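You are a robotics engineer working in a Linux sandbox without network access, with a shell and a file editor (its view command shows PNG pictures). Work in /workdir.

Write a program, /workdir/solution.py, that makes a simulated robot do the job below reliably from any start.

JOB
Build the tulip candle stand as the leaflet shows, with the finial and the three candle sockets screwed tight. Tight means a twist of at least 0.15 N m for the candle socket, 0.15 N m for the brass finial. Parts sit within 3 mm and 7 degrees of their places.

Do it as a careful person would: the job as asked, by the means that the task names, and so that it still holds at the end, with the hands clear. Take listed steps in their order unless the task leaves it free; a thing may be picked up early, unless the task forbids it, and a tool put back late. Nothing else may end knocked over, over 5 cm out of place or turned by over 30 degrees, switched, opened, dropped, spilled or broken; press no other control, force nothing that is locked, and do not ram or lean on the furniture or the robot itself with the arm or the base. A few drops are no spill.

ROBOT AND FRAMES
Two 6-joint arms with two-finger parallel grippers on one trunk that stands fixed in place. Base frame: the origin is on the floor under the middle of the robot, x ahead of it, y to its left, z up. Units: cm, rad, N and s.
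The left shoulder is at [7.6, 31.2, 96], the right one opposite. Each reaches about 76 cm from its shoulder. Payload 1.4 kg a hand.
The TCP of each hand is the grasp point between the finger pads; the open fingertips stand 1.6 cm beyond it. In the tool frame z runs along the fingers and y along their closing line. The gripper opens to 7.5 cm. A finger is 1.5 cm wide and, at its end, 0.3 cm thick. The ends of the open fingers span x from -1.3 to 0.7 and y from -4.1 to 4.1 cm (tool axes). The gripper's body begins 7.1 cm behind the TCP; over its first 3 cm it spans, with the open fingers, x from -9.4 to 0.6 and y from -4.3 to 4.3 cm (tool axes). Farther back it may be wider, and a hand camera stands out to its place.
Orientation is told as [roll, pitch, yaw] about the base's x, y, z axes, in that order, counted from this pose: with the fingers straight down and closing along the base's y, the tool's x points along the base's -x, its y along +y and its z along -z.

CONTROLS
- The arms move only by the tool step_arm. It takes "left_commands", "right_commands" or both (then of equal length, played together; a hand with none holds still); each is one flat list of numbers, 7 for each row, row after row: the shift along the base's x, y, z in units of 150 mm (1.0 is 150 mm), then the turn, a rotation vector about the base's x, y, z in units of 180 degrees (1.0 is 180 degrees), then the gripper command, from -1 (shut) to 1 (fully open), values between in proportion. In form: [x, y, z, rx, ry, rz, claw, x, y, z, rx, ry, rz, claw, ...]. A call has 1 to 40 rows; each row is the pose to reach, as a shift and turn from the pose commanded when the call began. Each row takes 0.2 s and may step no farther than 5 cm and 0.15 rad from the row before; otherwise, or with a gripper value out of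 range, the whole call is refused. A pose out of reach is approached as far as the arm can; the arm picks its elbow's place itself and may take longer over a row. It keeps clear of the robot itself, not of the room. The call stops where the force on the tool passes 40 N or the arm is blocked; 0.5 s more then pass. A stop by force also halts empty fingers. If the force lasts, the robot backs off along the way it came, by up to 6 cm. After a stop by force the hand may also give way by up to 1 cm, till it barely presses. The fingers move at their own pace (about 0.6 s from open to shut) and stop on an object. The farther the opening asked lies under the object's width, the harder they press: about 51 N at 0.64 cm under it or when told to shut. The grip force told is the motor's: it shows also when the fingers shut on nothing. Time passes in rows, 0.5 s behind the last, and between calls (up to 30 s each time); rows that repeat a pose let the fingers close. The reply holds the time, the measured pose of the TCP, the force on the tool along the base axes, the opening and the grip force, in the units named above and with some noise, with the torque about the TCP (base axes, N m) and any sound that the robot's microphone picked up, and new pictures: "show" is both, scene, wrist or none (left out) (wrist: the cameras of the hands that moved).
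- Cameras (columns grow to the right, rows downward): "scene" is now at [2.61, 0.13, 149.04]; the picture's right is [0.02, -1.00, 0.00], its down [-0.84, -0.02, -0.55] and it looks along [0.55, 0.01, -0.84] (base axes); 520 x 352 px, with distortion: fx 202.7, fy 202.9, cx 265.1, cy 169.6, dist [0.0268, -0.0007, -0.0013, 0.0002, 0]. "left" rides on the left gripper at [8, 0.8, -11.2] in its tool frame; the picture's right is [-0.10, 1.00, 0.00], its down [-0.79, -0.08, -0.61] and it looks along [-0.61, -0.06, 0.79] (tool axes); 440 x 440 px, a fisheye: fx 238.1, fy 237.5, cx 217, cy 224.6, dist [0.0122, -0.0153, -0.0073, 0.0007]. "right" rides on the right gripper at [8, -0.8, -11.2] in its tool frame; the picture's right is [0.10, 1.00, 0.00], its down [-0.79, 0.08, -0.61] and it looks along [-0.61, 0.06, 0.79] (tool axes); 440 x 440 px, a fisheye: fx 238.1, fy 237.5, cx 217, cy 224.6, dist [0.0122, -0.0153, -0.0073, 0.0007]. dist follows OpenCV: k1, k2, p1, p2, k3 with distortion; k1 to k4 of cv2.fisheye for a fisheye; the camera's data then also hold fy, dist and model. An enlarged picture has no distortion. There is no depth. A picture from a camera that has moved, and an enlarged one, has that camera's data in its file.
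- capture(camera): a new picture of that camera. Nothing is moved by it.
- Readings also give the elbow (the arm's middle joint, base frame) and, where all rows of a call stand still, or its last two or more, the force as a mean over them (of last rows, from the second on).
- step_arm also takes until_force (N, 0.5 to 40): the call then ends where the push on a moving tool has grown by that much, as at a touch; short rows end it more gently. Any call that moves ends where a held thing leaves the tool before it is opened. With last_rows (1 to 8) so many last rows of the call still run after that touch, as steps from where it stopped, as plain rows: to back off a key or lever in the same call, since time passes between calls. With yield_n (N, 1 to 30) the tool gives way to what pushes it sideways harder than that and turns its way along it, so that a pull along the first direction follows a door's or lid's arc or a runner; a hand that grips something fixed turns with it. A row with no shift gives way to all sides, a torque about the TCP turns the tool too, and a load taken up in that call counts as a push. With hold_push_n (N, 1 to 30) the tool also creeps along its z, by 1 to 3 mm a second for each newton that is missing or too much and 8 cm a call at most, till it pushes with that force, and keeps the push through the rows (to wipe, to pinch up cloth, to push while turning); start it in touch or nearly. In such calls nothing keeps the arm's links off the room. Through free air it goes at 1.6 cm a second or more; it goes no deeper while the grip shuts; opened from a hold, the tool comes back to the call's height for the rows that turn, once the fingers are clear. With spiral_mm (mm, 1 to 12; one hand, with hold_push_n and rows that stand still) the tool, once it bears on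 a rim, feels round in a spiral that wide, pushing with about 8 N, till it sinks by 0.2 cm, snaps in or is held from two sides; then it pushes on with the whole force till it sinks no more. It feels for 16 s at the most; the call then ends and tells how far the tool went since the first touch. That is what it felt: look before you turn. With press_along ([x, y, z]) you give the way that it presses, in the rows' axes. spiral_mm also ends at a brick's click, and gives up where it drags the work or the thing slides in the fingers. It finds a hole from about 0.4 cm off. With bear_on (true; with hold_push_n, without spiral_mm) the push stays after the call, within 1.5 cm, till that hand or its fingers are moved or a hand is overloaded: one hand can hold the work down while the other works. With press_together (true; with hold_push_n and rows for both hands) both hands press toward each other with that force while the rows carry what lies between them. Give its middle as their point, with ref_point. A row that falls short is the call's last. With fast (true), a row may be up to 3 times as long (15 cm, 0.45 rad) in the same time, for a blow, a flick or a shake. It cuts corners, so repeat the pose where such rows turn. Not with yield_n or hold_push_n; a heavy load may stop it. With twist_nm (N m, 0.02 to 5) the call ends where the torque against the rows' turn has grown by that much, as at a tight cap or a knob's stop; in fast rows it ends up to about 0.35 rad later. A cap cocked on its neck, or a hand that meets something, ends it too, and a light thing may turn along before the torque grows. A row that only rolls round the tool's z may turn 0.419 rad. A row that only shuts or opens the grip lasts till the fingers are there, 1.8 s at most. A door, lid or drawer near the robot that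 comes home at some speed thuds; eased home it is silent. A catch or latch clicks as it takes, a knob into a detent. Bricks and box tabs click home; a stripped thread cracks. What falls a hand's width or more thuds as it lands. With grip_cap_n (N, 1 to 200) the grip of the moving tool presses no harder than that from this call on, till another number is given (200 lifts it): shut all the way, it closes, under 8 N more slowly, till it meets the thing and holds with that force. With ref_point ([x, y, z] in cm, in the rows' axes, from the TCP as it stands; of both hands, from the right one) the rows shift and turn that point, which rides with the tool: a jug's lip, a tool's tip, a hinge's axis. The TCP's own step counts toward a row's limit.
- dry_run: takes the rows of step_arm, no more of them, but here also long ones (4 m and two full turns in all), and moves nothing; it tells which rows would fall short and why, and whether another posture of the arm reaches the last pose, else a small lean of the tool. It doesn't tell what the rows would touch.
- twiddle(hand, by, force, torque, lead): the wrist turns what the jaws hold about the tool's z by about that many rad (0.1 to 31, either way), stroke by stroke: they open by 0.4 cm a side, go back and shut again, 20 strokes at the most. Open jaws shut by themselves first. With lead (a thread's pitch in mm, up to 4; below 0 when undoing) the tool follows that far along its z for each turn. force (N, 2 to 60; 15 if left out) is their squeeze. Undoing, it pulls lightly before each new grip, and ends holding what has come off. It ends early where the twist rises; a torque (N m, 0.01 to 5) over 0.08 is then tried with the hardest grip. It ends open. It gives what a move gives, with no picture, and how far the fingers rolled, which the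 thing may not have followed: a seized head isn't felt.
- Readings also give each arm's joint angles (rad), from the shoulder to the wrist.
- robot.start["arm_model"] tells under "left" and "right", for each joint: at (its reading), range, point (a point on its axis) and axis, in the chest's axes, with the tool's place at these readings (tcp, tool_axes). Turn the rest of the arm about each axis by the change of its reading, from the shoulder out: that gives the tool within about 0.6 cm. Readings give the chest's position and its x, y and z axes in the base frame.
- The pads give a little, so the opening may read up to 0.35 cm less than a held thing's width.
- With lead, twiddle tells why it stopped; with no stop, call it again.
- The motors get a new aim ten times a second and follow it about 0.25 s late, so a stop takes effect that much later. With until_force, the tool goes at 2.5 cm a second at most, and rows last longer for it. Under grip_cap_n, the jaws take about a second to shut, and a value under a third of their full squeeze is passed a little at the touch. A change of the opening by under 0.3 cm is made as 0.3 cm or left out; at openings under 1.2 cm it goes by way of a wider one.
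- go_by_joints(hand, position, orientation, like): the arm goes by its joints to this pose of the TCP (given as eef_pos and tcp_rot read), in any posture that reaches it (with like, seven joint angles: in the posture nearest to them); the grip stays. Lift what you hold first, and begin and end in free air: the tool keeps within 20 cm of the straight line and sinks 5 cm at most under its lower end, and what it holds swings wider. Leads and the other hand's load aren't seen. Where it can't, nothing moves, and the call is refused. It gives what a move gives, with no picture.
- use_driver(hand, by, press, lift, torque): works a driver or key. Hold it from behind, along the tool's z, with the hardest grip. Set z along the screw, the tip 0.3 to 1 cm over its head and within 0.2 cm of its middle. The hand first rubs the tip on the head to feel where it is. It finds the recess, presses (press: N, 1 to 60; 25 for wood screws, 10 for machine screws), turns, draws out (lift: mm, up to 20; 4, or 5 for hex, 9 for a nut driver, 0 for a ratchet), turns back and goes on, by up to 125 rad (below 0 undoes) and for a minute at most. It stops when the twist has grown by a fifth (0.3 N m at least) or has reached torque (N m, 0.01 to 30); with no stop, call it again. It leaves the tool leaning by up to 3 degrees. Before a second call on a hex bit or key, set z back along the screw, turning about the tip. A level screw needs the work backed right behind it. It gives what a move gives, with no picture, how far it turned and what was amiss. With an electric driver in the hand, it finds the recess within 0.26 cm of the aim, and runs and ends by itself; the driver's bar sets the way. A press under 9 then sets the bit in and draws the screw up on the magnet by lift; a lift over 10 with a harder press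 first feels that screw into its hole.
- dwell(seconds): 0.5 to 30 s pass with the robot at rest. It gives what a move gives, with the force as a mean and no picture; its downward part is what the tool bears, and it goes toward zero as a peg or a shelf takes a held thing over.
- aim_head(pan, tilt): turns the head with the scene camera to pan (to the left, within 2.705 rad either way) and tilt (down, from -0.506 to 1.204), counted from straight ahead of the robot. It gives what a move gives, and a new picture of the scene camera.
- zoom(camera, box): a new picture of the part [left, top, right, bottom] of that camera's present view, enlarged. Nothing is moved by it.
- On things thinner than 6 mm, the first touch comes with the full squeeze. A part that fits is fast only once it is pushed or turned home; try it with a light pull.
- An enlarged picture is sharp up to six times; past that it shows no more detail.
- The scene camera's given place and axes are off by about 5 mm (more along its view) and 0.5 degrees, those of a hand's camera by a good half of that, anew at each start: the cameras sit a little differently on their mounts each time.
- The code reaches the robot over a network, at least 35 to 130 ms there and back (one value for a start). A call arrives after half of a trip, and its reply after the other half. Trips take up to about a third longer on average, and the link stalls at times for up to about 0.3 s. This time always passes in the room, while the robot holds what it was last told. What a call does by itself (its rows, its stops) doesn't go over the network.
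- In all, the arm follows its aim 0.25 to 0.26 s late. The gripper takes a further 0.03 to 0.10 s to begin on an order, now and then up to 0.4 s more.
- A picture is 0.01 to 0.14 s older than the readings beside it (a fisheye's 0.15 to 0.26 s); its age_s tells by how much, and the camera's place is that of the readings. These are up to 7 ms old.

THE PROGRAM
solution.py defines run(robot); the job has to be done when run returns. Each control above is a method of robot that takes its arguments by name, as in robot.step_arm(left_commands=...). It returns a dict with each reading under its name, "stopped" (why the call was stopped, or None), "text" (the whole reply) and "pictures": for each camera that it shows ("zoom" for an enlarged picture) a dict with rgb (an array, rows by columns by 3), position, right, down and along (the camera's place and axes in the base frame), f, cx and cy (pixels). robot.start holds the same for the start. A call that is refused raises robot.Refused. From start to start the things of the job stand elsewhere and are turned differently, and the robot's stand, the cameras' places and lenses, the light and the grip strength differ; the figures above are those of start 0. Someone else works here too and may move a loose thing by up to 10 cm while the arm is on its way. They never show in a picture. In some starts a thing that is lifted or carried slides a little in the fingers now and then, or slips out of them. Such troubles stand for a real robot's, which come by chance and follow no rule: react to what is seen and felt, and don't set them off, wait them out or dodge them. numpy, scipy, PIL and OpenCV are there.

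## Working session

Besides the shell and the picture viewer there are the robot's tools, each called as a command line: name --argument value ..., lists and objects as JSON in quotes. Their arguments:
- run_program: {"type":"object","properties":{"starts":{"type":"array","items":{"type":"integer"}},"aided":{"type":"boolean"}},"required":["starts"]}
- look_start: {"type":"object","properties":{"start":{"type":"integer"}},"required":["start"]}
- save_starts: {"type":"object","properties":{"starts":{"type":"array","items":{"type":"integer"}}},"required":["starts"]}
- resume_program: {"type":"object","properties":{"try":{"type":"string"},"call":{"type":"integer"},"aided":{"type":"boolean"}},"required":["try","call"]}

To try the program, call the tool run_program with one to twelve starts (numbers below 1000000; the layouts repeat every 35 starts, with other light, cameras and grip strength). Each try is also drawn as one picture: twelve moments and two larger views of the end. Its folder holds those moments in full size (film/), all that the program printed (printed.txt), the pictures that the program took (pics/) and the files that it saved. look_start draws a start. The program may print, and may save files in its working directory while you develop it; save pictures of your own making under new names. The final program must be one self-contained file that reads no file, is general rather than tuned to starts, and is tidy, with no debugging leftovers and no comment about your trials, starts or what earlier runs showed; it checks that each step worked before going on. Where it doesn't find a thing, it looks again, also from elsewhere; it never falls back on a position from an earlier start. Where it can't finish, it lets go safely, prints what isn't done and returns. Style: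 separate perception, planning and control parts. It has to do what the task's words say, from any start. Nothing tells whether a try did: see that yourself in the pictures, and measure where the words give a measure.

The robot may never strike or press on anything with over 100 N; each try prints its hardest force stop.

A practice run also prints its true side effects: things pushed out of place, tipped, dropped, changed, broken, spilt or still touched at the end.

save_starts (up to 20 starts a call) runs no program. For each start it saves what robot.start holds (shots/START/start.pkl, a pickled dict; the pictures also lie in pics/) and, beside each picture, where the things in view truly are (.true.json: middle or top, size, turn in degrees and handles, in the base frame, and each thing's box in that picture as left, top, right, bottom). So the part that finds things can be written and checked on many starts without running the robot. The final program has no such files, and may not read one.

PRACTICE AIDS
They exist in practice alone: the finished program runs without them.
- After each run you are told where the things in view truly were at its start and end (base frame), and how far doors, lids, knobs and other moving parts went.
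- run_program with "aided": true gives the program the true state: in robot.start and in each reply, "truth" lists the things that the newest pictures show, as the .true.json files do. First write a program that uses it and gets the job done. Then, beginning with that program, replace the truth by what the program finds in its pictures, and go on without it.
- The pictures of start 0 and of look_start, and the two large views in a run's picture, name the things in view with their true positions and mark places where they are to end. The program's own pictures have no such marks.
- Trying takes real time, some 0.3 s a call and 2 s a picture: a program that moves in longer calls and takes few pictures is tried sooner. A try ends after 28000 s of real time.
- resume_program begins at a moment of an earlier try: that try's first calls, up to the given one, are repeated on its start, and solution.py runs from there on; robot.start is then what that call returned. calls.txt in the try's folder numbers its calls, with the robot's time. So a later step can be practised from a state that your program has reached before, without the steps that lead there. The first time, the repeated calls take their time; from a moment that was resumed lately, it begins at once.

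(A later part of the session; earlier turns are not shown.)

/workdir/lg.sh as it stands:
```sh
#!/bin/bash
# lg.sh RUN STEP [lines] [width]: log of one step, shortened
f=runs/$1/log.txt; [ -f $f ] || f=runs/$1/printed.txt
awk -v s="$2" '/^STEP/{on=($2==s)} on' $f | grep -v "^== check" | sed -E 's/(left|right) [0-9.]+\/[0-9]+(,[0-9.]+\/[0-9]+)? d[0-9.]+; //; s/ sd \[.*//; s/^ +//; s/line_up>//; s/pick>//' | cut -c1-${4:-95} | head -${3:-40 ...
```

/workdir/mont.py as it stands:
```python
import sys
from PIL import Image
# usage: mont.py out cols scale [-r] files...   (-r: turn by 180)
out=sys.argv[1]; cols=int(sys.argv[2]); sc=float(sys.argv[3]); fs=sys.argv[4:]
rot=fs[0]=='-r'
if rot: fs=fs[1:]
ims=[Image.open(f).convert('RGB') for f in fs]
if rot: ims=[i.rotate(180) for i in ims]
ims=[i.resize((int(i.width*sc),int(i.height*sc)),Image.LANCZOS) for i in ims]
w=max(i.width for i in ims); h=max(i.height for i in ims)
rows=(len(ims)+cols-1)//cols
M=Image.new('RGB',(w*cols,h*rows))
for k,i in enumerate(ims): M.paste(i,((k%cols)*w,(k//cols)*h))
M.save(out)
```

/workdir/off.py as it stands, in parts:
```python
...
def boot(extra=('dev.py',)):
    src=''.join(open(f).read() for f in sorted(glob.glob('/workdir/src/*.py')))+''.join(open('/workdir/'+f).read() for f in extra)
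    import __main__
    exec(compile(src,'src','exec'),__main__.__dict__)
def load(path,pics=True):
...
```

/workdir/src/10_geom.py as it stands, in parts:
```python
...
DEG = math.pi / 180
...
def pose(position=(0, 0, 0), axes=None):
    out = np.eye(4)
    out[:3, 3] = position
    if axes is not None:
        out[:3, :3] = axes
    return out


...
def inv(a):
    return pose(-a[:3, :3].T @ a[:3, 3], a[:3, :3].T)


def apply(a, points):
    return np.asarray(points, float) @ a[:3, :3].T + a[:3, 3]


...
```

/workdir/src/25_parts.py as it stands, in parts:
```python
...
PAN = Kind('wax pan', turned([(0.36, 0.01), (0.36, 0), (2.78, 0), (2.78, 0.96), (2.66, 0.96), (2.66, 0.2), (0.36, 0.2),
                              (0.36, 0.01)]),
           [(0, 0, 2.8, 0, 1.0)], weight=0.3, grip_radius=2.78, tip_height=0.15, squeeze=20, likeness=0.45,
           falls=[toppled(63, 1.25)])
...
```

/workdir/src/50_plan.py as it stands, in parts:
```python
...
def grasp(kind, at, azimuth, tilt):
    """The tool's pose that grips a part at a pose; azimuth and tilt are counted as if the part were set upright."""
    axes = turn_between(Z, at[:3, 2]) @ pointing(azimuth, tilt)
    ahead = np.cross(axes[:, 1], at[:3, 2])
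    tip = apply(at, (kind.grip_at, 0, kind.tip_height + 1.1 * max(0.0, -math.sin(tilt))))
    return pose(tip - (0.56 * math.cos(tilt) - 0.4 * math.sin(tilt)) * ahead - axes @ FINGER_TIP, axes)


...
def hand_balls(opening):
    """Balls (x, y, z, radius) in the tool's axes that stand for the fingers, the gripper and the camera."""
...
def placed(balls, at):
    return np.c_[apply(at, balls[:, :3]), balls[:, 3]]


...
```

```bash
cd /workdir; cat a10.py; python a10.py 029_start55 369 382 right; ./lg.sh 029_start183 pan1 7 200; python a10.py 029_start183 615 628 right; python mont.py v/m.png 3 1.0 runs/029_start55/f092.jpg runs/029_start55/f093.jpg runs/029_start55/f094.jpg $(grep -A5 "STEP pan1" runs/029_start183/log.txt | grep -o "#[0-9]*" | head -3 | sed 's/#//' | xargs -I{} printf "runs/029_start183/f%03d.jpg " {})
```

```text
import sys,off,numpy as np
off.boot(('dev.py',))
run=sys.argv[1]; a,b=int(sys.argv[2]),int(sys.argv[3]); side=sys.argv[4]
R=off.load('runs/%s/rec.pkl'%run,False)
for i in range(a,b):
    n,kw,r=R[i]
    rows=len(kw.get(side+'_commands',[]))//7
    print(i,n,rows,[k for k in kw if not k.endswith('commands')],'pos',r.get(side+'_eef_pos'),'rot',np.round(np.array(r.get(side+'_tcp_rot',[0,0,0]))/DEG),'F',r.get(side+'_force'),'T',r.get(side+'_wrist_torque'),'j',np.round(r.get(side+'_joint angles',[0]),2),r.get('stopped') or '')
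369 zoom 0 ['camera', 'box'] pos None rot [0. 0. 0.] F None T None j [0] 
370 step_arm 0 [] pos [21.67, -42.15, 99.41] rot [ -2. -24. -18.] F [-0.2, -0.2, 0.4] T [-0.01, 0.03, -0.03] j [-0.69 -0.51  0.    2.15  1.09  1.44 -0.35] 
371 zoom 0 ['camera', 'box'] pos None rot [0. 0. 0.] F None T None j [0] 
372 zoom 0 ['camera', 'box'] pos None rot [0. 0. 0.] F None T None j [0] 
373 zoom 0 ['camera', 'box'] pos None rot [0. 0. 0.] F None T None j [0] 
374 step_arm 14 [] pos [30.95, -30.34, 87.04] rot [ -1. -31. -30.] F [-0.1, 0.5, 1.5] T [0.03, 0.03, -0.01] j [ 0.11 -0.25  0.    2.52  0.43  1.9   0.57] 
375 capture 0 ['camera'] pos None rot [0. 0. 0.] F None T None j [0] 
376 step_arm 13 [] pos [30.88, -30.18, 79.87] rot [ -1. -31. -30.] F [0.4, 0.4, 0.8] T [0.02, 0.02, 0.0] j [ 0.12 -0.01  0.    2.7   0.02  1.9   0.58] 
377 zoom 0 ['camera', 'box'] pos None rot [0. 0. 0.] F None T None j [0] 
378 step_arm 13 ['until_force'] pos [30.98, -29.99, 76.41] rot [ -1. -32. -30.] F [0.1, 1.0, 2.8] T [-0.08, 0.12, 0.02] j [ 0.13  0.17  0.    2.74 -0.21  1.91  0.58] 
379 zoom 0 ['camera', 'box'] pos None rot [0. 0. 0.] F None T None j [0] 
380 step_arm 2 [] pos [30.98, -30.07, 76.36] rot [ -1. -32. -30.] F [-0.1, 1.7, 3.8] T [-0.13, 0.12, -0.01] j [ 0.13  0.17  0.    2.74 -0.22  1.91  0.58] 
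381 step_arm 2 [] pos [30.97, -30.1, 76.35] rot [ -1. -32. -30.] F [-0.5, 2.6, 5.3] T [-0.15, 0.08, -0.08] j [ 0.13  0.17  0.    2.74 -0.22  1.91  0.58] 
STEP pan1 clock 1227 [52.9 -6.6 88.1]
choose_fetch right at [ 41.9 -27.8  74.6] tilt 30 az -29
#158 approach>check_round: glass 0.73/407 d1.9; glass 0.66/340 d1.1; pan 0.59/372 d2.4; pan 0.60/368 d1.9; socket 0.68/194 d3.0; socket 0.73/171 d2.4
#159 approach: glass 0.84/114 d0.6; pan 0.52/368 d0.6; pan 0.60/283 d0.7; socket 0.70/79 d0.7
#160 approach: pan 0.50/364 d0.5
[call 626: heard: crash]
clasp w 5.60 sq 20
615 zoom 0 ['camera', 'box'] pos None rot [0. 0. 0.] F None T None j [0] 
616 step_arm 0 [] pos [22.1, -41.13, 99.01] rot [  2. -26. -17.] F [-0.8, 0.3, -0.3] T [-0.03, 0.0, -0.01] j [-0.69 -0.53  0.    2.18  1.07  1.38 -0.35] 
617 zoom 0 ['camera', 'box'] pos None rot [0. 0. 0.] F None T None j [0] 
618 zoom 0 ['camera', 'box'] pos None rot [0. 0. 0.] F None T None j [0] 
619 zoom 0 ['camera', 'box'] pos None rot [0. 0. 0.] F None T None j [0] 
620 step_arm 14 [] pos [41.18, -26.26, 86.97] rot [  2. -29. -30.] F [-1.3, -0.4, -0.8] T [0.0, 0.01, 0.04] j [0.16 0.16 0.   2.13 0.42 1.84 0.61] 
621 capture 0 ['camera'] pos None rot [0. 0. 0.] F None T None j [0] 
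622 step_arm 13 [] pos [41.3, -26.21, 79.79] rot [  3. -29. -30.] F [-0.6, -0.8, 2.2] T [0.05, 0.05, 0.04] j [0.17 0.33 0.   2.26 0.11 1.85 0.61] 
623 zoom 0 ['camera', 'box'] pos None rot [0. 0. 0.] F None T None j [0] 
624 step_arm 13 ['until_force'] pos [41.56, -26.22, 76.48] rot [  2. -30. -30.] F [-0.4, -0.2, 1.2] T [0.04, 0.04, 0.04] j [ 0.17  0.44  0.    2.29 -0.04  1.86  0.61] 
625 zoom 0 ['camera', 'box'] pos None rot [0. 0. 0.] F None T None j [0] 
626 step_arm 2 [] pos [41.36, -26.18, 76.3] rot [  2. -30. -30.] F [-0.9, -1.3, 3.2] T [-0.02, 0.01, 0.04] j [ 0.17  0.45  0.    2.29 -0.04  1.86  0.62] 
627 step_arm 2 [] pos [41.37, -26.2, 76.34] rot [  2. -30. -30.] F [1.5, -0.7, -1.1] T [-0.03, -0.02, 0.05] j [ 0.17  0.45  0.    2.29 -0.04  1.86  0.62] 
```

View /workdir/v/m.png

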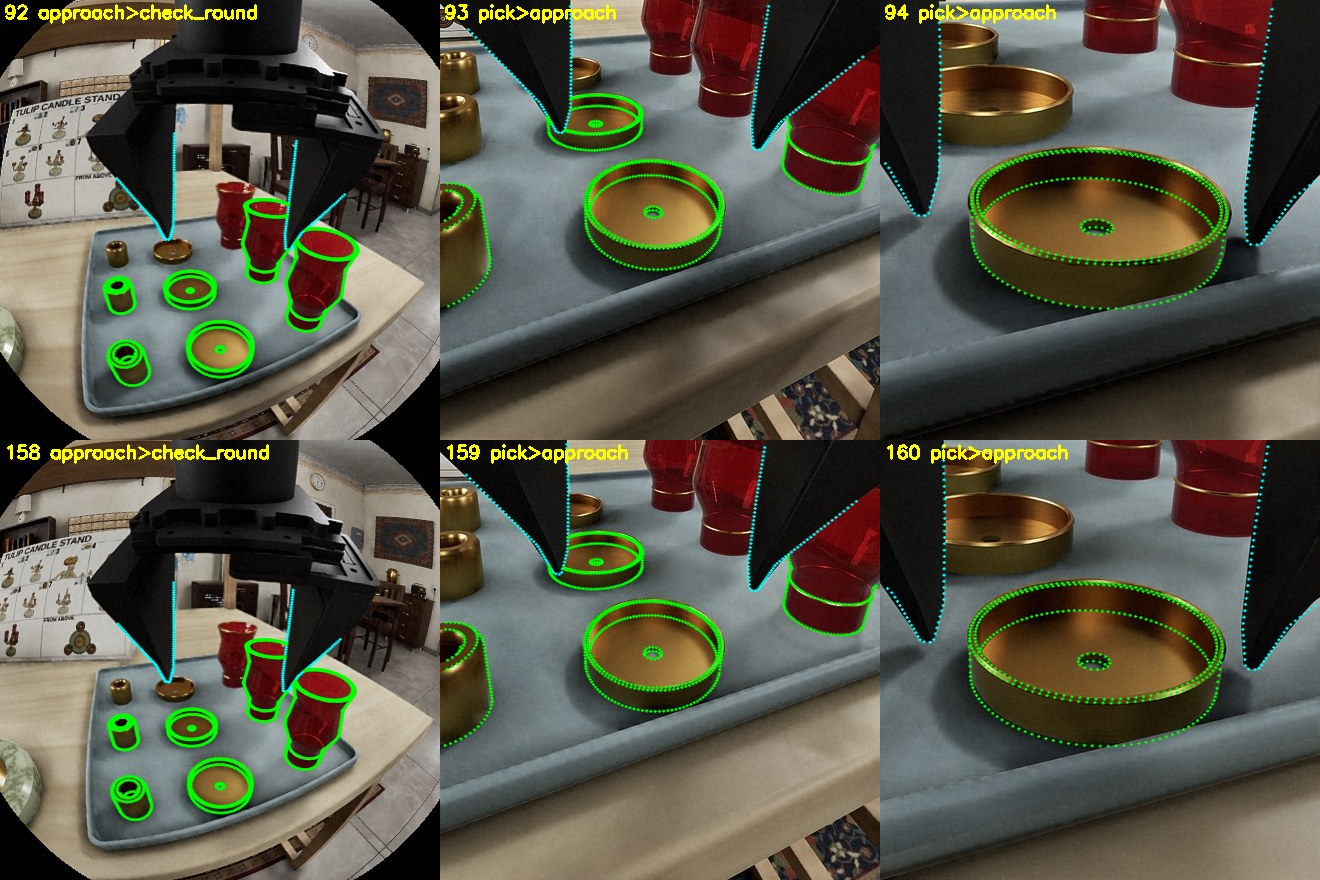

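```bash
cd /workdir; cat > a46.py <<'EOF'
"model clearance between hand and glasses at each pan/socket pick"
import sys,off,re,glob,pickle,numpy as np
off.boot(('dev.py',))
rows=[]
for d in sorted(glob.glob('runs/02[459]_start*')):
    try: st=pickle.load(open(d+'/rec.pkl','rb'))[2]
    except Exception as e: continue
    T=st.get('truth') or []
    gl=[np.array(t['centre']) for t in T if t['name']=='red tulip glass']; pans=[np.array(t['centre']) for t in T if t['name']=='wax pan']
    step=''; first=True
    for l in open(d+'/log.txt'):
        if l.startswith('STEP'): step=l.split()[1]; first=True
        m=re.match(r'\s+choose_fetch (\w+) at \[(.*?)\] tilt (-?\d+) az (-?\d+)',l)
        if m and step.startswith('pan') and first and len(gl)==3 and len(pans)==3:
            first=False
            p=np.array(m[2].split(),float); pan=min(pans,key=lambda q:np.linalg.norm(q[:2]-p[:2]))
            if np.linalg.norm(pan[:2]-p[:2])>2.5: continue
            az=round(int(m[4])/10)*10*DEG; tilt=round(int(m[3])/5)*5*DEG
            tool=grasp(PAN,pose((*pan[:2],74.6)),az,tilt); B=placed(hand_balls(round(PAN.opening,1)),tool)
            best=(9,)
            for g in gl:
                a=np.arange(72)*5*DEG; rim=np.c_[g[0]+2.82*np.cos(a),g[1]+2.82*np.sin(a),0*a+74.6+9.04]
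                gaps=cdist(B[:,:3],rim)-B[:,3:]; i,j=np.unravel_index(np.argmin(gaps),gaps.shape)
                if gaps[i,j]<best[0]: best=(gaps[i,j],apply(inv(tool),rim[j]),hand_balls(round(PAN.opening,1))[i])
            rows.append((best[0],d[5:],step,m[1],round(az/DEG),round(tilt/DEG),best[1],best[2]))
for r in sorted(rows,key=lambda r:r[0])[:45]: print('%.2f'%r[0],*r[1:])
print(len(rows))
EOF
python a46.py
```

```text
-0.01 024_start111 pan2 right 10 35 [-3.56 -6.37 -6.43] [-3.5 -5.3 -6.2  1.1]
-0.01 024_start117 pan2 right 0 30 [-3.57 -6.38 -6.36] [-3.5 -5.3 -6.2  1.1]
-0.00 024_start117 pan1 right 0 30 [-3.48 -6.38 -6.41] [-3.5 -5.3 -6.2  1.1]
0.02 024_start118 pan2 right 10 35 [-3.52 -6.39 -6.46] [-3.5 -5.3 -6.2  1.1]
0.02 024_start111 pan1 right 10 40 [-3.81 -6.37 -6.38] [-3.5 -5.3 -6.2  1.1]
0.08 024_start118 pan1 right 10 40 [-3.77 -6.43 -6.41] [-3.5 -5.3 -6.2  1.1]
0.09 024_start117 pan3 right 0 30 [-3.57 -6.48 -6.36] [-3.5 -5.3 -6.2  1.1]
0.10 024_start118 pan3 right 10 30 [-3.28 -6.43 -6.52] [-3.5 -5.3 -6.2  1.1]
0.10 024_start121 pan1 right 0 30 [-3.61 -6.49 -6.33] [-3.5 -5.3 -6.2  1.1]
0.10 024_start121 pan3 right 0 30 [-3.61 -6.49 -6.33] [-3.5 -5.3 -6.2  1.1]
0.10 024_start121 pan2 right 0 30 [-3.61 -6.49 -6.33] [-3.5 -5.3 -6.2  1.1]
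0.10 024_start111 pan3 right 10 30 [-3.32 -6.45 -6.5 ] [-3.5 -5.3 -6.2  1.1]
0.10 024_start120 pan1 right 10 30 [-3.32 -6.45 -6.5 ] [-3.5 -5.3 -6.2  1.1]
0.10 024_start120 pan2 right 10 30 [-3.32 -6.45 -6.5 ] [-3.5 -5.3 -6.2  1.1]
0.10 024_start120 pan3 right 10 30 [-3.32 -6.45 -6.5 ] [-3.5 -5.3 -6.2  1.1]
0.12 024_start115 pan3 right 10 30 [-3.24 -6.43 -6.55] [-3.5 -5.3 -6.2  1.1]
0.12 024_start107 pan3 right 10 30 [-3.24 -6.43 -6.55] [-3.5 -5.3 -6.2  1.1]
0.12 024_start107 pan1 right 10 30 [-3.24 -6.43 -6.55] [-3.5 -5.3 -6.2  1.1]
0.12 024_start107 pan2 right 10 30 [-3.24 -6.43 -6.55] [-3.5 -5.3 -6.2  1.1]
0.12 024_start115 pan1 right 10 30 [-3.24 -6.43 -6.55] [-3.5 -5.3 -6.2  1.1]
0.12 024_start115 pan2 right 10 30 [-3.24 -6.43 -6.55] [-3.5 -5.3 -6.2  1.1]
0.12 024_start114 pan1 right -10 30 [-4.98 -6.32 -5.54] [-5.1 -5.3 -6.2  1.1]
0.13 024_start108 pan2 right 10 30 [-3.35 -6.49 -6.48] [-3.5 -5.3 -6.2  1.1]
0.13 024_start108 pan3 right 10 30 [-3.35 -6.49 -6.48] [-3.5 -5.3 -6.2  1.1]
0.13 024_start108 pan1 right 10 30 [-3.35 -6.49 -6.48] [-3.5 -5.3 -6.2  1.1]
0.15 024_start122 pan2 right 0 30 [-3.75 -6.52 -6.25] [-3.5 -5.3 -6.2  1.1]
0.15 024_start122 pan3 right 0 30 [-3.75 -6.52 -6.25] [-3.5 -5.3 -6.2  1.1]
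0.18 024_start122 pan1 right 0 20 [-3.36 -6.52 -6.53] [-3.5 -5.3 -6.2  1.1]
0.21 024_start114 pan2 right 0 30 [-3.8  -6.58 -6.22] [-3.5 -5.3 -6.2  1.1]
0.21 024_start114 pan3 right 0 30 [-3.8  -6.58 -6.22] [-3.5 -5.3 -6.2  1.1]
0.23 024_start112 pan2 right 0 30 [-3.89 -6.58 -6.17] [-3.5 -5.3 -6.2  1.1]
0.35 029_start177 pan1 right -20 30 [-5.36 -6.43 -5.32] [-5.1 -5.3 -6.2  1.1]
0.45 029_start65 pan1 right -20 30 [-5.51 -6.44 -5.23] [-5.1 -5.3 -6.2  1.1]
0.45 029_start57 pan1 right -20 30 [-5.51 -6.44 -5.23] [-5.1 -5.3 -6.2  1.1]
0.58 029_start175 pan1 right -30 30 [-5.74 -6.4  -5.1 ] [-5.1 -5.3 -6.2  1.1]
0.61 029_start179 pan1 right -30 30 [-5.81 -6.35 -5.06] [-5.1 -5.3 -6.2  1.1]
0.64 029_start64 pan1 right -20 35 [-5.42 -6.63 -5.13] [-5.1 -5.3 -6.2  1.1]
0.66 029_start64 pan2 right -20 35 [-5.49 -6.6  -5.07] [-5.1 -5.3 -6.2  1.1]
0.66 029_start187 pan1 right -20 35 [-5.49 -6.6  -5.07] [-5.1 -5.3 -6.2  1.1]
0.67 029_start175 pan2 right -30 30 [-5.78 -6.49 -5.08] [-5.1 -5.3 -6.2  1.1]
0.67 029_start64 pan3 right -30 30 [-5.78 -6.49 -5.08] [-5.1 -5.3 -6.2  1.1]
0.67 029_start175 pan3 right -30 30 [-5.78 -6.49 -5.08] [-5.1 -5.3 -6.2  1.1]
0.67 029_start187 pan2 right -30 30 [-5.78 -6.49 -5.08] [-5.1 -5.3 -6.2  1.1]
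0.67 029_start187 pan3 right -30 30 [-5.78 -6.49 -5.08] [-5.1 -5.3 -6.2  1.1]
0.70 029_start179 pan3 right -30 30 [-5.86 -6.44 -5.03] [-5.1 -5.3 -6.2  1.1]
66
```

```bash
cd /workdir; sed -i "s/^for r in sorted(rows.*/for r in sorted([r for r in rows if r[1][:3]!='024'],key=lambda r:-r[4]): print('%.2f'%r[0],*r[1:6],r[6])/" a46.py; python a46.py; grep -h "choose_fetch" runs/025_*/log.txt | awk '/7[345]\.[0-9]\]/' | head -0; for r in runs/025_*; do awk '/^STEP/{s=$2} s~/^pan/ && /choose_fetch/{printf "%s t%s a%s | ", s, $(NF-2), $NF}' $r/log.txt; echo; done
```

```text
0.73 029_start181 pan1 right -10 40 [-5.39 -6.7  -5.05]
0.35 029_start177 pan1 right -20 30 [-5.36 -6.43 -5.32]
0.85 029_start181 pan2 right -20 35 [-5.65 -6.71 -4.97]
0.78 029_start185 pan1 right -20 35 [-5.64 -6.61 -4.97]
0.66 029_start187 pan1 right -20 35 [-5.49 -6.6  -5.07]
0.45 029_start57 pan1 right -20 30 [-5.51 -6.44 -5.23]
0.64 029_start64 pan1 right -20 35 [-5.42 -6.63 -5.13]
0.66 029_start64 pan2 right -20 35 [-5.49 -6.6  -5.07]
0.45 029_start65 pan1 right -20 30 [-5.51 -6.44 -5.23]
0.58 029_start175 pan1 right -30 30 [-5.74 -6.4  -5.1 ]
0.67 029_start175 pan2 right -30 30 [-5.78 -6.49 -5.08]
0.67 029_start175 pan3 right -30 30 [-5.78 -6.49 -5.08]
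0.84 029_start177 pan2 right -30 30 [-6.03 -6.44 -4.94]
0.84 029_start177 pan3 right -30 30 [-6.03 -6.44 -4.94]
0.61 029_start179 pan1 right -30 30 [-5.81 -6.35 -5.06]
0.70 029_start179 pan3 right -30 30 [-5.86 -6.44 -5.03]
0.87 029_start181 pan3 right -30 30 [-6.1  -6.39 -4.89]
0.84 029_start183 pan1 right -30 30 [-6.03 -6.44 -4.94]
0.84 029_start183 pan2 right -30 30 [-6.03 -6.44 -4.94]
0.84 029_start183 pan3 right -30 30 [-6.03 -6.44 -4.94]
0.80 029_start185 pan2 right -30 30 [-5.95 -6.49 -4.98]
0.80 029_start185 pan3 right -30 30 [-5.95 -6.49 -4.98]
0.67 029_start187 pan2 right -30 30 [-5.78 -6.49 -5.08]
0.67 029_start187 pan3 right -30 30 [-5.78 -6.49 -5.08]
0.73 029_start189 pan1 right -30 30 [-5.93 -6.39 -4.99]
0.73 029_start189 pan2 right -30 30 [-5.93 -6.39 -4.99]
0.73 029_start189 pan3 right -30 30 [-5.93 -6.39 -4.99]
0.80 029_start55 pan1 right -30 30 [-5.95 -6.49 -4.98]
0.72 029_start55 pan2 right -30 30 [-5.91 -6.4  -5.  ]
0.80 029_start55 pan3 right -30 30 [-5.95 -6.49 -4.98]
0.67 029_start64 pan3 right -30 30 [-5.78 -6.49 -5.08]
1.00 029_start65 pan2 right -30 30 [-6.21 -6.44 -4.83]
0.96 029_start65 pan3 right -30 30 [-6.25 -6.29 -4.81]
1.34 029_start179 pan2 right -40 30 [-7.04 -5.57 -4.35]
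66
pan1 t30 a-50 | pan2 t30 a0 | pan3 t0 a29 | 
pan1 t30 a0 | pan2 t30 a0 | pan3 t30 a0 | 
pan1 t30 a0 | pan2 t30 a0 | pan3 t30 a0 | 
pan1 t15 a-10 | pan2 t30 a-10 | pan3 t30 a-10 | 
pan1 t30 a-20 | pan2 t30 a0 | pan3 t30 a0 | 
pan1 t30 a0 | pan2 t30 a0 | pan3 t30 a0 | 
pan1 t30 a-50 | pan2 t30 a0 | pan3 t5 a-29 | pan3 t0 a29 | 
pan1 t30 a0 | pan2 t30 a0 | pan3 t30 a0 | 
pan1 t20 a-10 | pan1 t30 a-50 | pan2 t30 a0 | pan3 t30 a0 | 
pan1 t30 a-20 | pan2 t30 a0 | pan3 t30 a0 | 
pan1 t20 a0 | pan2 t30 a0 | pan3 t30 a0 | 
pan1 t30 a0 | pan2 t30 a0 | pan3 t30 a0 | 
```

```bash
cd /workdir; ./lg.sh 029_start181 socket2 400 170 | awk 'NR<150' | grep -v "^align" | cut -c1-170
```

```text
STEP socket2 clock 1570 [40.3 14.6 88.3]
choose_fetch right at [49.6 -8.6 74.5] tilt 35 az 29
#147 approach>check_round: glass 0.72/29 d9.6; socket 0.66/171 d7.6; socket 0.70/189 d4.5
#148 approach: foot 0.74/201 d2.4; socket 0.64/117 d1.9; socket 0.71/168 d1.7
#149 approach: socket 0.75/160 d0.9
#150 pick: socket 0.71/139 d1.0
[call 755: heard: thud]
[call 755 stopped: stopped in row 10 (right hand): the held thing left the tool; the commanded pose is now the measured one]
Trouble: stopped in row 10 (right hand): the held thing left the tool; the commanded pose is now the measured one
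#151 survey>find_stand: foot 0.56/380 d0.1; branch 0.42/108 d0.1; branch 0.38/94 d0.1; branch 0.50/52 d0.1; pan 0.64/361 d0.2; pan 0.71/313 d0.1; disc 0.73/160 d0.1; sock
#152 survey: glass 0.00/0,0.00/0,0.70/398 d0.1; glass 0.00/0,0.00/0,0.70/436 d0.1; glass 0.00/0,0.00/0,0.73/445 d0.1; socket 0.70/195,0.00/0,0.70/195 d0.1; candle 0.58/22
adopt candle socket [ 45.5 -12.3  76. ] lean 90 yaw -19 score 0.93
#153 survey: socket 0.61/123,0.00/0,0.66/123 d2.4
survey lost [] foot [43.7  6.9 74. ]
#154 examine>examine: foot 0.44/381 d15.2; glass 0.68/322 d16.0; glass 0.64/377 d11.6; glass 0.68/397 d7.7
#155 examine>examine: socket 0.48/199,0.46/197 d0.0
examined candle socket OK [ 46.6 -12.7  76.4] lean 1 yaw 0 ([46.7, -12.2, 75.9], 180, 43.0)
choose_fetch right at [ 46.6 -12.7  75. ] tilt 35 az 20
#156 approach>check_round: glass 0.76/348 d3.7; glass 0.69/403 d3.7; glass 0.71/118 d3.7; socket 0.64/167 d3.9; socket 0.52/183 d3.9
#157 approach: socket 0.63/169 d1.2
#158 approach: socket 0.53/161 d1.1
#159 pick: socket 0.31/139 d1.5
#160 pick retry: socket 0.44/140 d2.9
Trouble: the candle socket cannot be set down as it is held
#161 survey>find_stand: foot 0.56/380 d0.0; branch 0.41/108 d0.0; branch 0.38/94 d0.0; branch 0.50/52 d0.0; pan 0.64/361 d0.0; pan 0.71/314 d0.0; disc 0.72/160 d0.0; sock
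#162 survey: glass 0.00/0,0.00/0,0.70/398 d0.1; glass 0.00/0,0.00/0,0.70/436 d0.1; glass 0.00/0,0.00/0,0.73/446 d0.1; socket 0.69/195,0.00/0,0.70/195 d0.1; candle 0.49/22
survey lost [] foot [43.7  6.9 73.9]
choose_fetch right at [ 43.  -15.1  75.2] tilt 35 az 40
#163 approach>check_round: glass 0.73/269 d14.0; glass 0.67/299 d10.6; glass 0.71/249 d8.2; socket 0.53/183 d9.7
#164 approach: glass 0.68/32 d1.2; socket 0.56/168 d1.3
#165 approach: socket 0.52/160 d0.5
#166 pick: socket 0.38/139 d1.0
#167 pick retry: socket 0.44/142 d3.6
#168 line_up: socket 0.49/139,0.73/73 d3.6; foot 0.73/162,0.58/293 d7.0; branch 0.67/112,0.55/162 d7.7; pan 0.59/357,0.57/316 d8.9
inspect miss [ 5.   3.5 53.2  2.   2.7  0. ]
#169 poise: socket 0.36/139,0.63/92 d0.5; foot 0.00/1,0.59/209 d2.2; branch 0.69/71,0.55/151 d2.0; pan 0.61/282,0.46/316 d2.1
inspect miss [-2.4 -0.9 17.   0.3  0.4  0. ]
#170 poise retry: socket 0.36/139,0.63/92 d0.5; foot 0.00/1,0.59/209 d2.2; branch 0.69/71,0.55/151 d2.0; pan 0.61/282,0.46/316 d2.1
#171 lower: socket 0.24/125,0.38/60 d0.5; foot 0.64/10,0.55/285 d1.5; branch 0.59/73,0.56/140 d1.2; pan 0.58/252,0.43/253 d1.0
inspect miss [-0.6  1.4  0.6  1.7  1.8  0. ]
#172 lower retry: socket 0.33/113,0.44/57 d0.5; foot 0.64/10,0.55/285 d1.5; branch 0.59/73,0.56/140 d1.2; pan 0.58/252,0.44/254 d1.0
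start_thread None miss [-0.1  0.7 -0.3 -1.6 -0.8  0. ] f [-1.3 -1.9  2.7]
choose_stroke right tilt 40 angle 100
#173 screw>review_thread: branch 0.76/11 d1.0; pan 0.60/138 d0.9; socket 0.45/124 d1.5
inspect miss [ 0.1  0.9 -0.3 -1.2 -1.5  0. ]
#174 screw>review_thread retry: branch 0.76/11 d1.0; pan 0.60/138 d0.9; socket 0.45/124 d1.5
clasp w 2.81 sq 48
tighten free T [0.02, 0.01, 0.06, 0.03, 0.04, 0.04] w 2.81 miss -0.3
turn False 85 deg T [ 0.02 -0.02  0.02] f [ 0.8 -1.   1.7] w 2.81 az 3
clasp w 2.83 sq 48
tighten free T [0.0, 0.04, 0.03, 0.04, 0.01, 0.07] w 2.85 miss -0.3
turn False 85 deg T [-0.01  0.01  0.01] f [-1.4 -3.3  1.2] w 2.85 az 3
clasp w 2.81 sq 48
tighten free T [0.05, 0.08, 0.04, 0.04, 0.04, 0.03] w 2.81 miss -0.3
turn False 85 deg T [ 0.04 -0.01  0.02] f [-0.9 -3.7  1.2] w 2.81 az 3
#175 screw>review_thread: branch 0.71/15 d1.5; pan 0.55/165 d1.0; socket 0.38/131 d0.8
inspect miss [ 0.2  1.4 -0.1 -1.4 -1.5  0. ]
#176 screw>review_thread retry: branch 0.82/11 d1.3; pan 0.63/147 d1.2; socket 0.47/127 d1.4
clasp w 2.77 sq 48
tighten free T [0.03, 0.01, 0.06, 0.02, 0.05, 0.03] w 2.77 miss -0.3
turn False 85 deg T [0.   0.05 0.05] f [-1.6 -4.1  2.7] w 2.77 az 3
clasp w 2.79 sq 48
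tighten free T [0.03, 0.03, 0.01, 0.07, 0.04, 0.03] w 2.79 miss -0.3
turn False 85 deg T [0.05 0.02 0.02] f [-1.1 -4.3  2.5] w 2.79 az 3
clasp w 2.79 sq 48
tighten free T [0.01, 0.07, 0.03, 0.01, 0.05, 0.03] w 2.79 miss -0.3
turn False 85 deg T [0.01 0.02 0.04] f [-2.5 -4.9  1.2] w 2.79 az 3
#177 screw>review_thread: branch 0.83/11 d0.7; pan 0.61/143 d1.0; socket 0.49/125 d1.5
inspect miss [-0.2  1.9 -0.4 -1.4 -1.4  0. ]
#178 screw>review_thread retry: branch 0.83/11 d0.7; pan 0.61/143 d1.0; socket 0.49/125 d1.5
clasp w 2.79 sq 48
tighten free T [0.02, 0.02, 0.07, 0.02, 0.05, 0.06] w 2.79 miss -0.4
turn False 85 deg T [0.   0.03 0.04] f [-1.9 -4.4  2. ] w 2.79 az 3
clasp w 2.77 sq 48
tighten free T [0.02, 0.05, 0.02, 0.02, 0.04, -0.01] w 2.77 miss -0.4
turn False 85 deg T [0.05 0.02 0.01] f [-1.1 -4.2  0.4] w 2.77 az 3
clasp w 2.83 sq 48
tighten free T [0.02, 0.05, 0.03, 0.06, 0.04, 0.04] w 2.83 miss -0.4
turn False 85 deg T [0.03 0.04 0.04] f [-1.4 -4.6  1.6] w 2.83 az 3
#179 screw>review_thread: branch 0.83/17 d3.5; pan 0.57/170 d2.7; socket 0.17/133 d2.7
inspect miss [-0.3  1.8 -0.5 -1.3 -1.5  0. ]
#180 screw>review_thread retry: branch 0.92/13 d1.4; pan 0.64/160 d1.5; socket 0.39/124 d5.6
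clasp w 2.83 sq 48
tighten free T [0.06, 0.0, 0.05, 0.03, 0.02, 0.02] w 2.85 miss -0.8
turn False 85 deg T [0.   0.04 0.03] f [-3.3 -4.6  1.3] w 2.85 az 3
clasp w 2.79 sq 48
tighten free T [0.0, 0.03, 0.03, 0.0, 0.04, 0.05] w 2.79 miss -0.8
turn False 85 deg T [0.04 0.03 0.04] f [-1.9 -3.6  2.1] w 2.79 az 3
clasp w 2.79 sq 48
tighten free T [0.04, 0.05, 0.04, 0.05, 0.0, 0.05] w 2.79 miss -0.8
turn False 85 deg T [0.01 0.02 0.03] f [-2.  -4.9  1. ] w 2.79 az 3
#181 screw>review_thread: branch 0.95/8 d1.2; pan 0.58/139 d1.3; socket 0.26/117 d1.3
inspect miss [ 0.1 -3.1 -0.7 -1.2 -1.7  0. ]
#182 screw>review_thread retry: branch 0.16/11 d3.4; pan 0.59/139 d3.1; socket 0.50/123 d4.8
clasp w 2.77 sq 48
tighten free T [0.0, 0.04, 0.05, 0.04, 0.0, 0.02] w 2.77 miss -1.1
turn False 85 deg T [0.03 0.07 0.05] f [-2.4 -5.4  1.1] w 2.77 az 2
clasp w 2.83 sq 48
tighten free T [0.03, 0.07, 0.03, 0.03, 0.03, 0.02] w 2.85 miss -1.1
turn False 85 deg T [0.02 0.02 0.01] f [-1.8 -3.5  1.5] w 2.85 az 3
clasp w 2.83 sq 48
tighten free T [0.05, 0.06, 0.03, 0.05, 0.03, 0.07] w 2.83 miss -1.1
turn False 85 deg T [-0.01  0.05  0.06] f [-0.6 -0.9  1.9] w 2.83 az 3
#183 screw>review_thread: branch 0.51/7 d3.7; pan 0.55/127 d3.6; socket 0.42/118 d3.7
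inspect miss [-0.3  1.2 -2.1 -1.1 -1.7  0. ]
#184 screw>review_thread retry: branch 0.51/7 d3.7; pan 0.55/127 d3.6; socket 0.42/118 d3.7
clasp w 2.79 sq 48
tighten free T [0.01, 0.04, 0.05, 0.04, 0.05, 0.01] w 2.79 miss -2.1
turn False 85 deg T [0.03 0.04 0.04] f [-2.1 -3.5  1. ] w 2.79 az 3
clasp w 2.74 sq 48
tighten free T [0.03, 0.05, 0.0, 0.03, 0.04, 0.01] w 2.74 miss -2.1
turn False 85 deg T [-0.01  0.06  0.06] f [-2.3 -4.   1.4] w 2.74 az 4
clasp w 2.64 sq 48
tighten free T [0.04, 0.03, 0.03, 0.06, 0.04, 0.03] w 2.64 miss -2.1
turn False 85 deg T [0.01 0.1  0.07] f [-1.2 -3.1  1.9] w 2.64 az 3
#185 screw>review_thread: branch 0.63/8 d2.9; pan 0.58/134 d2.2; socket 0.30/118 d2.3
inspect miss [-0.4  0.9 -2.4 -1.  -1.8  0. ]
#186 screw>review_thread retry: branch 0.35/15 d2.3; pan 0.56/161 d1.6; socket 0.38/125 d2.7
clasp w 2.77 sq 48
tighten free T [0.02, -0.01, 0.01, 0.03, 0.02, 0.07] w 2.77 miss -2.2
turn False 85 deg T [0.01 0.04 0.04] f [-2.4 -4.3  0.4] w 2.77 az 3
clasp w 2.81 sq 48
tighten free T [0.01, 0.01, 0.04, 0.06, 0.04, 0.05] w 2.81 miss -2.2
turn False 85 deg T [ 0.05  0.02 -0.01] f [-0.9 -3.9  0.4] w 2.81 az 3
clasp w 2.79 sq 48
tighten free T [0.06, 0.03, 0.07, 0.03, 0.03, 0.05] w 2.81 miss -2.2
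turn False 85 deg T [0.01 0.01 0.02] f [-1.3 -4.5  0.4] w 2.81 az 3
#187 screw>review_thread: branch 0.25/15 d2.2; pan 0.56/159 d0.8; socket 0.41/126 d0.7
inspect miss [-0.2 -0.5 -2.4 -0.7 -1.8  0. ]
#188 screw>review_thread retry: branch 0.25/15 d2.2; pan 0.56/159 d0.8; socket 0.41/126 d0.7
clasp w 2.75 sq 48
tighten free T [0.04, 0.04, 0.02, 0.06, 0.04, -0.02] w 2.77 miss -2.4
turn False 85 deg T [0.02 0.01 0.03] f [-1.3 -3.3  1.6] w 2.77 az 2
clasp w 2.75 sq 48
tighten free T [0.03, 0.02, 0.07, 0.05, 0.05, -0.03] w 2.77 miss -2.4
turn False 85 deg T [-0.04  0.02  0.05] f [-1.8 -3.7  1.6] w 2.77 az 4
clasp w 2.77 sq 48
tighten free T [0.04, 0.02, 0.03, 0.05, 0.06, 0.06] w 2.77 miss -2.4
turn False 85 deg T [0.01 0.05 0.02] f [-1.9 -4.2  1.6] w 2.77 az 4
#189 screw>review_thread: branch 0.00/5 d6.3; pan 0.60/124 d5.7; socket 0.43/114 d5.1
inspect miss [-0.3 -0.  -0.6 -0.9 -2.   0. ]
#190 screw>review_thread retry: branch 0.00/5 d6.3; pan 0.60/124 d5.7; socket 0.43/114 d5.1
clasp w 2.79 sq 48
tighten free T [0.05, 0.01, 0.04, 0.07, 0.04, 0.06] w 2.79 miss -0.6
turn False 85 deg T [-0.06  0.01  0.  ] f [-1.  -4.9  0.6] w 2.79 az 4
clasp w 2.83 sq 48
tighten free T [0.02, 0.04, 0.02, 0.05, 0.03, 0.03] w 2.85 miss -0.6
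turn False 85 deg T [-0.03 -0.01  0.04] f [-1.3 -2.   0.7] w 2.85 az 3
```

```bash
cd /workdir; grep -n "^def pointing" -A8 src/10_geom.py; grep -n "^def attitude" -A8 src/10_geom.py; grep -n "^class Lens" -A62 src/35_fit.py; cat off.py
```

```text
152:def pointing(azimuth, tilt):
153-    """Tool axes with the closing line level and the fingers tilted from straight down toward an azimuth."""
154-    return rot(Z * azimuth) @ rot(-Y * tilt) @ FINGERS_DOWN
155-
156-
157-def attitude(tool):
158-    """The azimuth and the tilt in which a tool is pointing."""
159-    azimuth = azimuth_of(tool[:3, 1]) - math.pi / 2
160-    return azimuth, math.atan2(tool[:3, 2] @ heading(azimuth), -tool[2, 2])
157:def attitude(tool):
158-    """The azimuth and the tilt in which a tool is pointing."""
159-    azimuth = azimuth_of(tool[:3, 1]) - math.pi / 2
160-    return azimuth, math.atan2(tool[:3, 2] @ heading(azimuth), -tool[2, 2])
161-
162-
163-def eased(count):
164-    t = np.arange(1, count + 1) / count
165-    return t * t * (3 - 2 * t)
10:class Lens:
11-    """How a camera, given as a frame, maps points to pixels."""
12-
13-    def __init__(self, data, camera):
14-        self.camera = camera
15-        self.size = np.array(data['rgb'].shape[1::-1])
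16-        self.focal = np.array([data['f'], data.get('fy', data['f'])], float)
17-        self.centre = np.array([data['cx'], data['cy']], float)
18-        self.model, self.dist = data.get('model'), data.get('dist')
19-
20-    def lens(self, points):
21-        """Pixels of points given in the camera's axes."""
22-        if self.model == 'fisheye':
23-            off = np.maximum(np.hypot(points[:, 0], points[:, 1]), 1e-9)
24-            angle = np.arctan2(off, points[:, 2])
25-            square = np.minimum(angle, 1.2) ** 2
26-            gain = angle * (1 + sum(k * square ** (i + 1) for i, k in enumerate(self.dist))) / off
27-            return points[:, :2] * gain[:, None] * self.focal + self.centre
28-        flat = points[:, :2] / np.maximum(points[:, 2:], 1e-3)
29-        if self.model is not None:
30-            k1, k2, p1, p2, k3 = self.dist
31-            x, y = flat.T
32-            square = np.minimum(x * x + y * y, 4)
33-            flat = flat * (1 + square * (k1 + square * (k2 + square * k3)))[:, None] + np.c_[
34-                2 * p1 * x * y + p2 * (square + 2 * x * x), p1 * (square + 2 * y * y) + 2 * p2 * x * y]
35-        return flat * self.focal + self.centre
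36-
37-    def project(self, points):
38-        return self.lens(apply(inv(self.camera.at), np.atleast_2d(points)))
39-
40-    def slopes(self, points):
41-        """Pixels of the points, and how they move with the points (n x 2 x 3)."""
42-        nearby = self.project(np.vstack([points + 1e-3 * e for e in (0, X, Y, Z)])).reshape(4, -1, 2)
43-        return nearby[0], np.moveaxis(nearby[1:] - nearby[0], 0, 2) * 1e3
44-
45-    def rays(self, pixels):
46-        """Directions of sight of pixels."""
47-        pixels = np.atleast_2d(pixels)
48-        flat = (pixels - self.centre) / self.focal
49-
50-        def direction():
51-            if self.model != 'fisheye':
52-                return np.c_[flat, np.ones(len(flat))]
53-            angle = np.maximum(np.linalg.norm(flat, axis=1, keepdims=True), 1e-9)
54-            return np.c_[flat * np.sin(angle) / angle, np.cos(angle)]
55-
56-        for _ in range(6):
57-            flat = flat + 0.9 * (pixels - self.lens(direction())) / self.focal
58-        return unit(direction() @ self.camera.at[:3, :3].T)
59-
60-    def on_level(self, pixels, height):
61-        """Where the sight lines of pixels meet a level plane."""
62-        eye, rays = self.camera.at[:3, 3], self.rays(pixels)
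63-        return eye + rays * ((height - eye[2]) / np.minimum(rays[:, 2:], -1e-3))
64-
65-    def inside(self, pixels, margin=3):
66-        within = np.all((pixels > margin) & (pixels < self.size - 1 - margin), axis=1)
67-        if self.model == 'fisheye':
68-            within &= np.linalg.norm((pixels - self.centre) / self.focal, axis=1) < 1.0
69-        return within
70-
71-
72-class Picture(Lens):
"offline harness: execs a run's solution (or the present sources) so that checkpoints can be loaded"
import glob,pickle,sys,numpy as np
def boot(extra=('dev.py',)):
    src=''.join(open(f).read() for f in sorted(glob.glob('/workdir/src/*.py')))+''.join(open('/workdir/'+f).read() for f in extra)
    import __main__
    exec(compile(src,'src','exec'),__main__.__dict__)
def load(path,pics=True):
    R=[]
    for name in sorted(glob.glob(path+'*')):
        f=open(name,'rb')
        try:
            while 1: R.append(pickle.load(f))
        except (EOFError,pickle.UnpicklingError): pass
    import cv2
    for _,_,r in R:
        for p in (r.get('pictures') or {}).values():
            if isinstance(p['rgb'],bytes) and pics: p['rgb']=cv2.imdecode(np.frombuffer(p['rgb'],np.uint8),1)
    return R
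```

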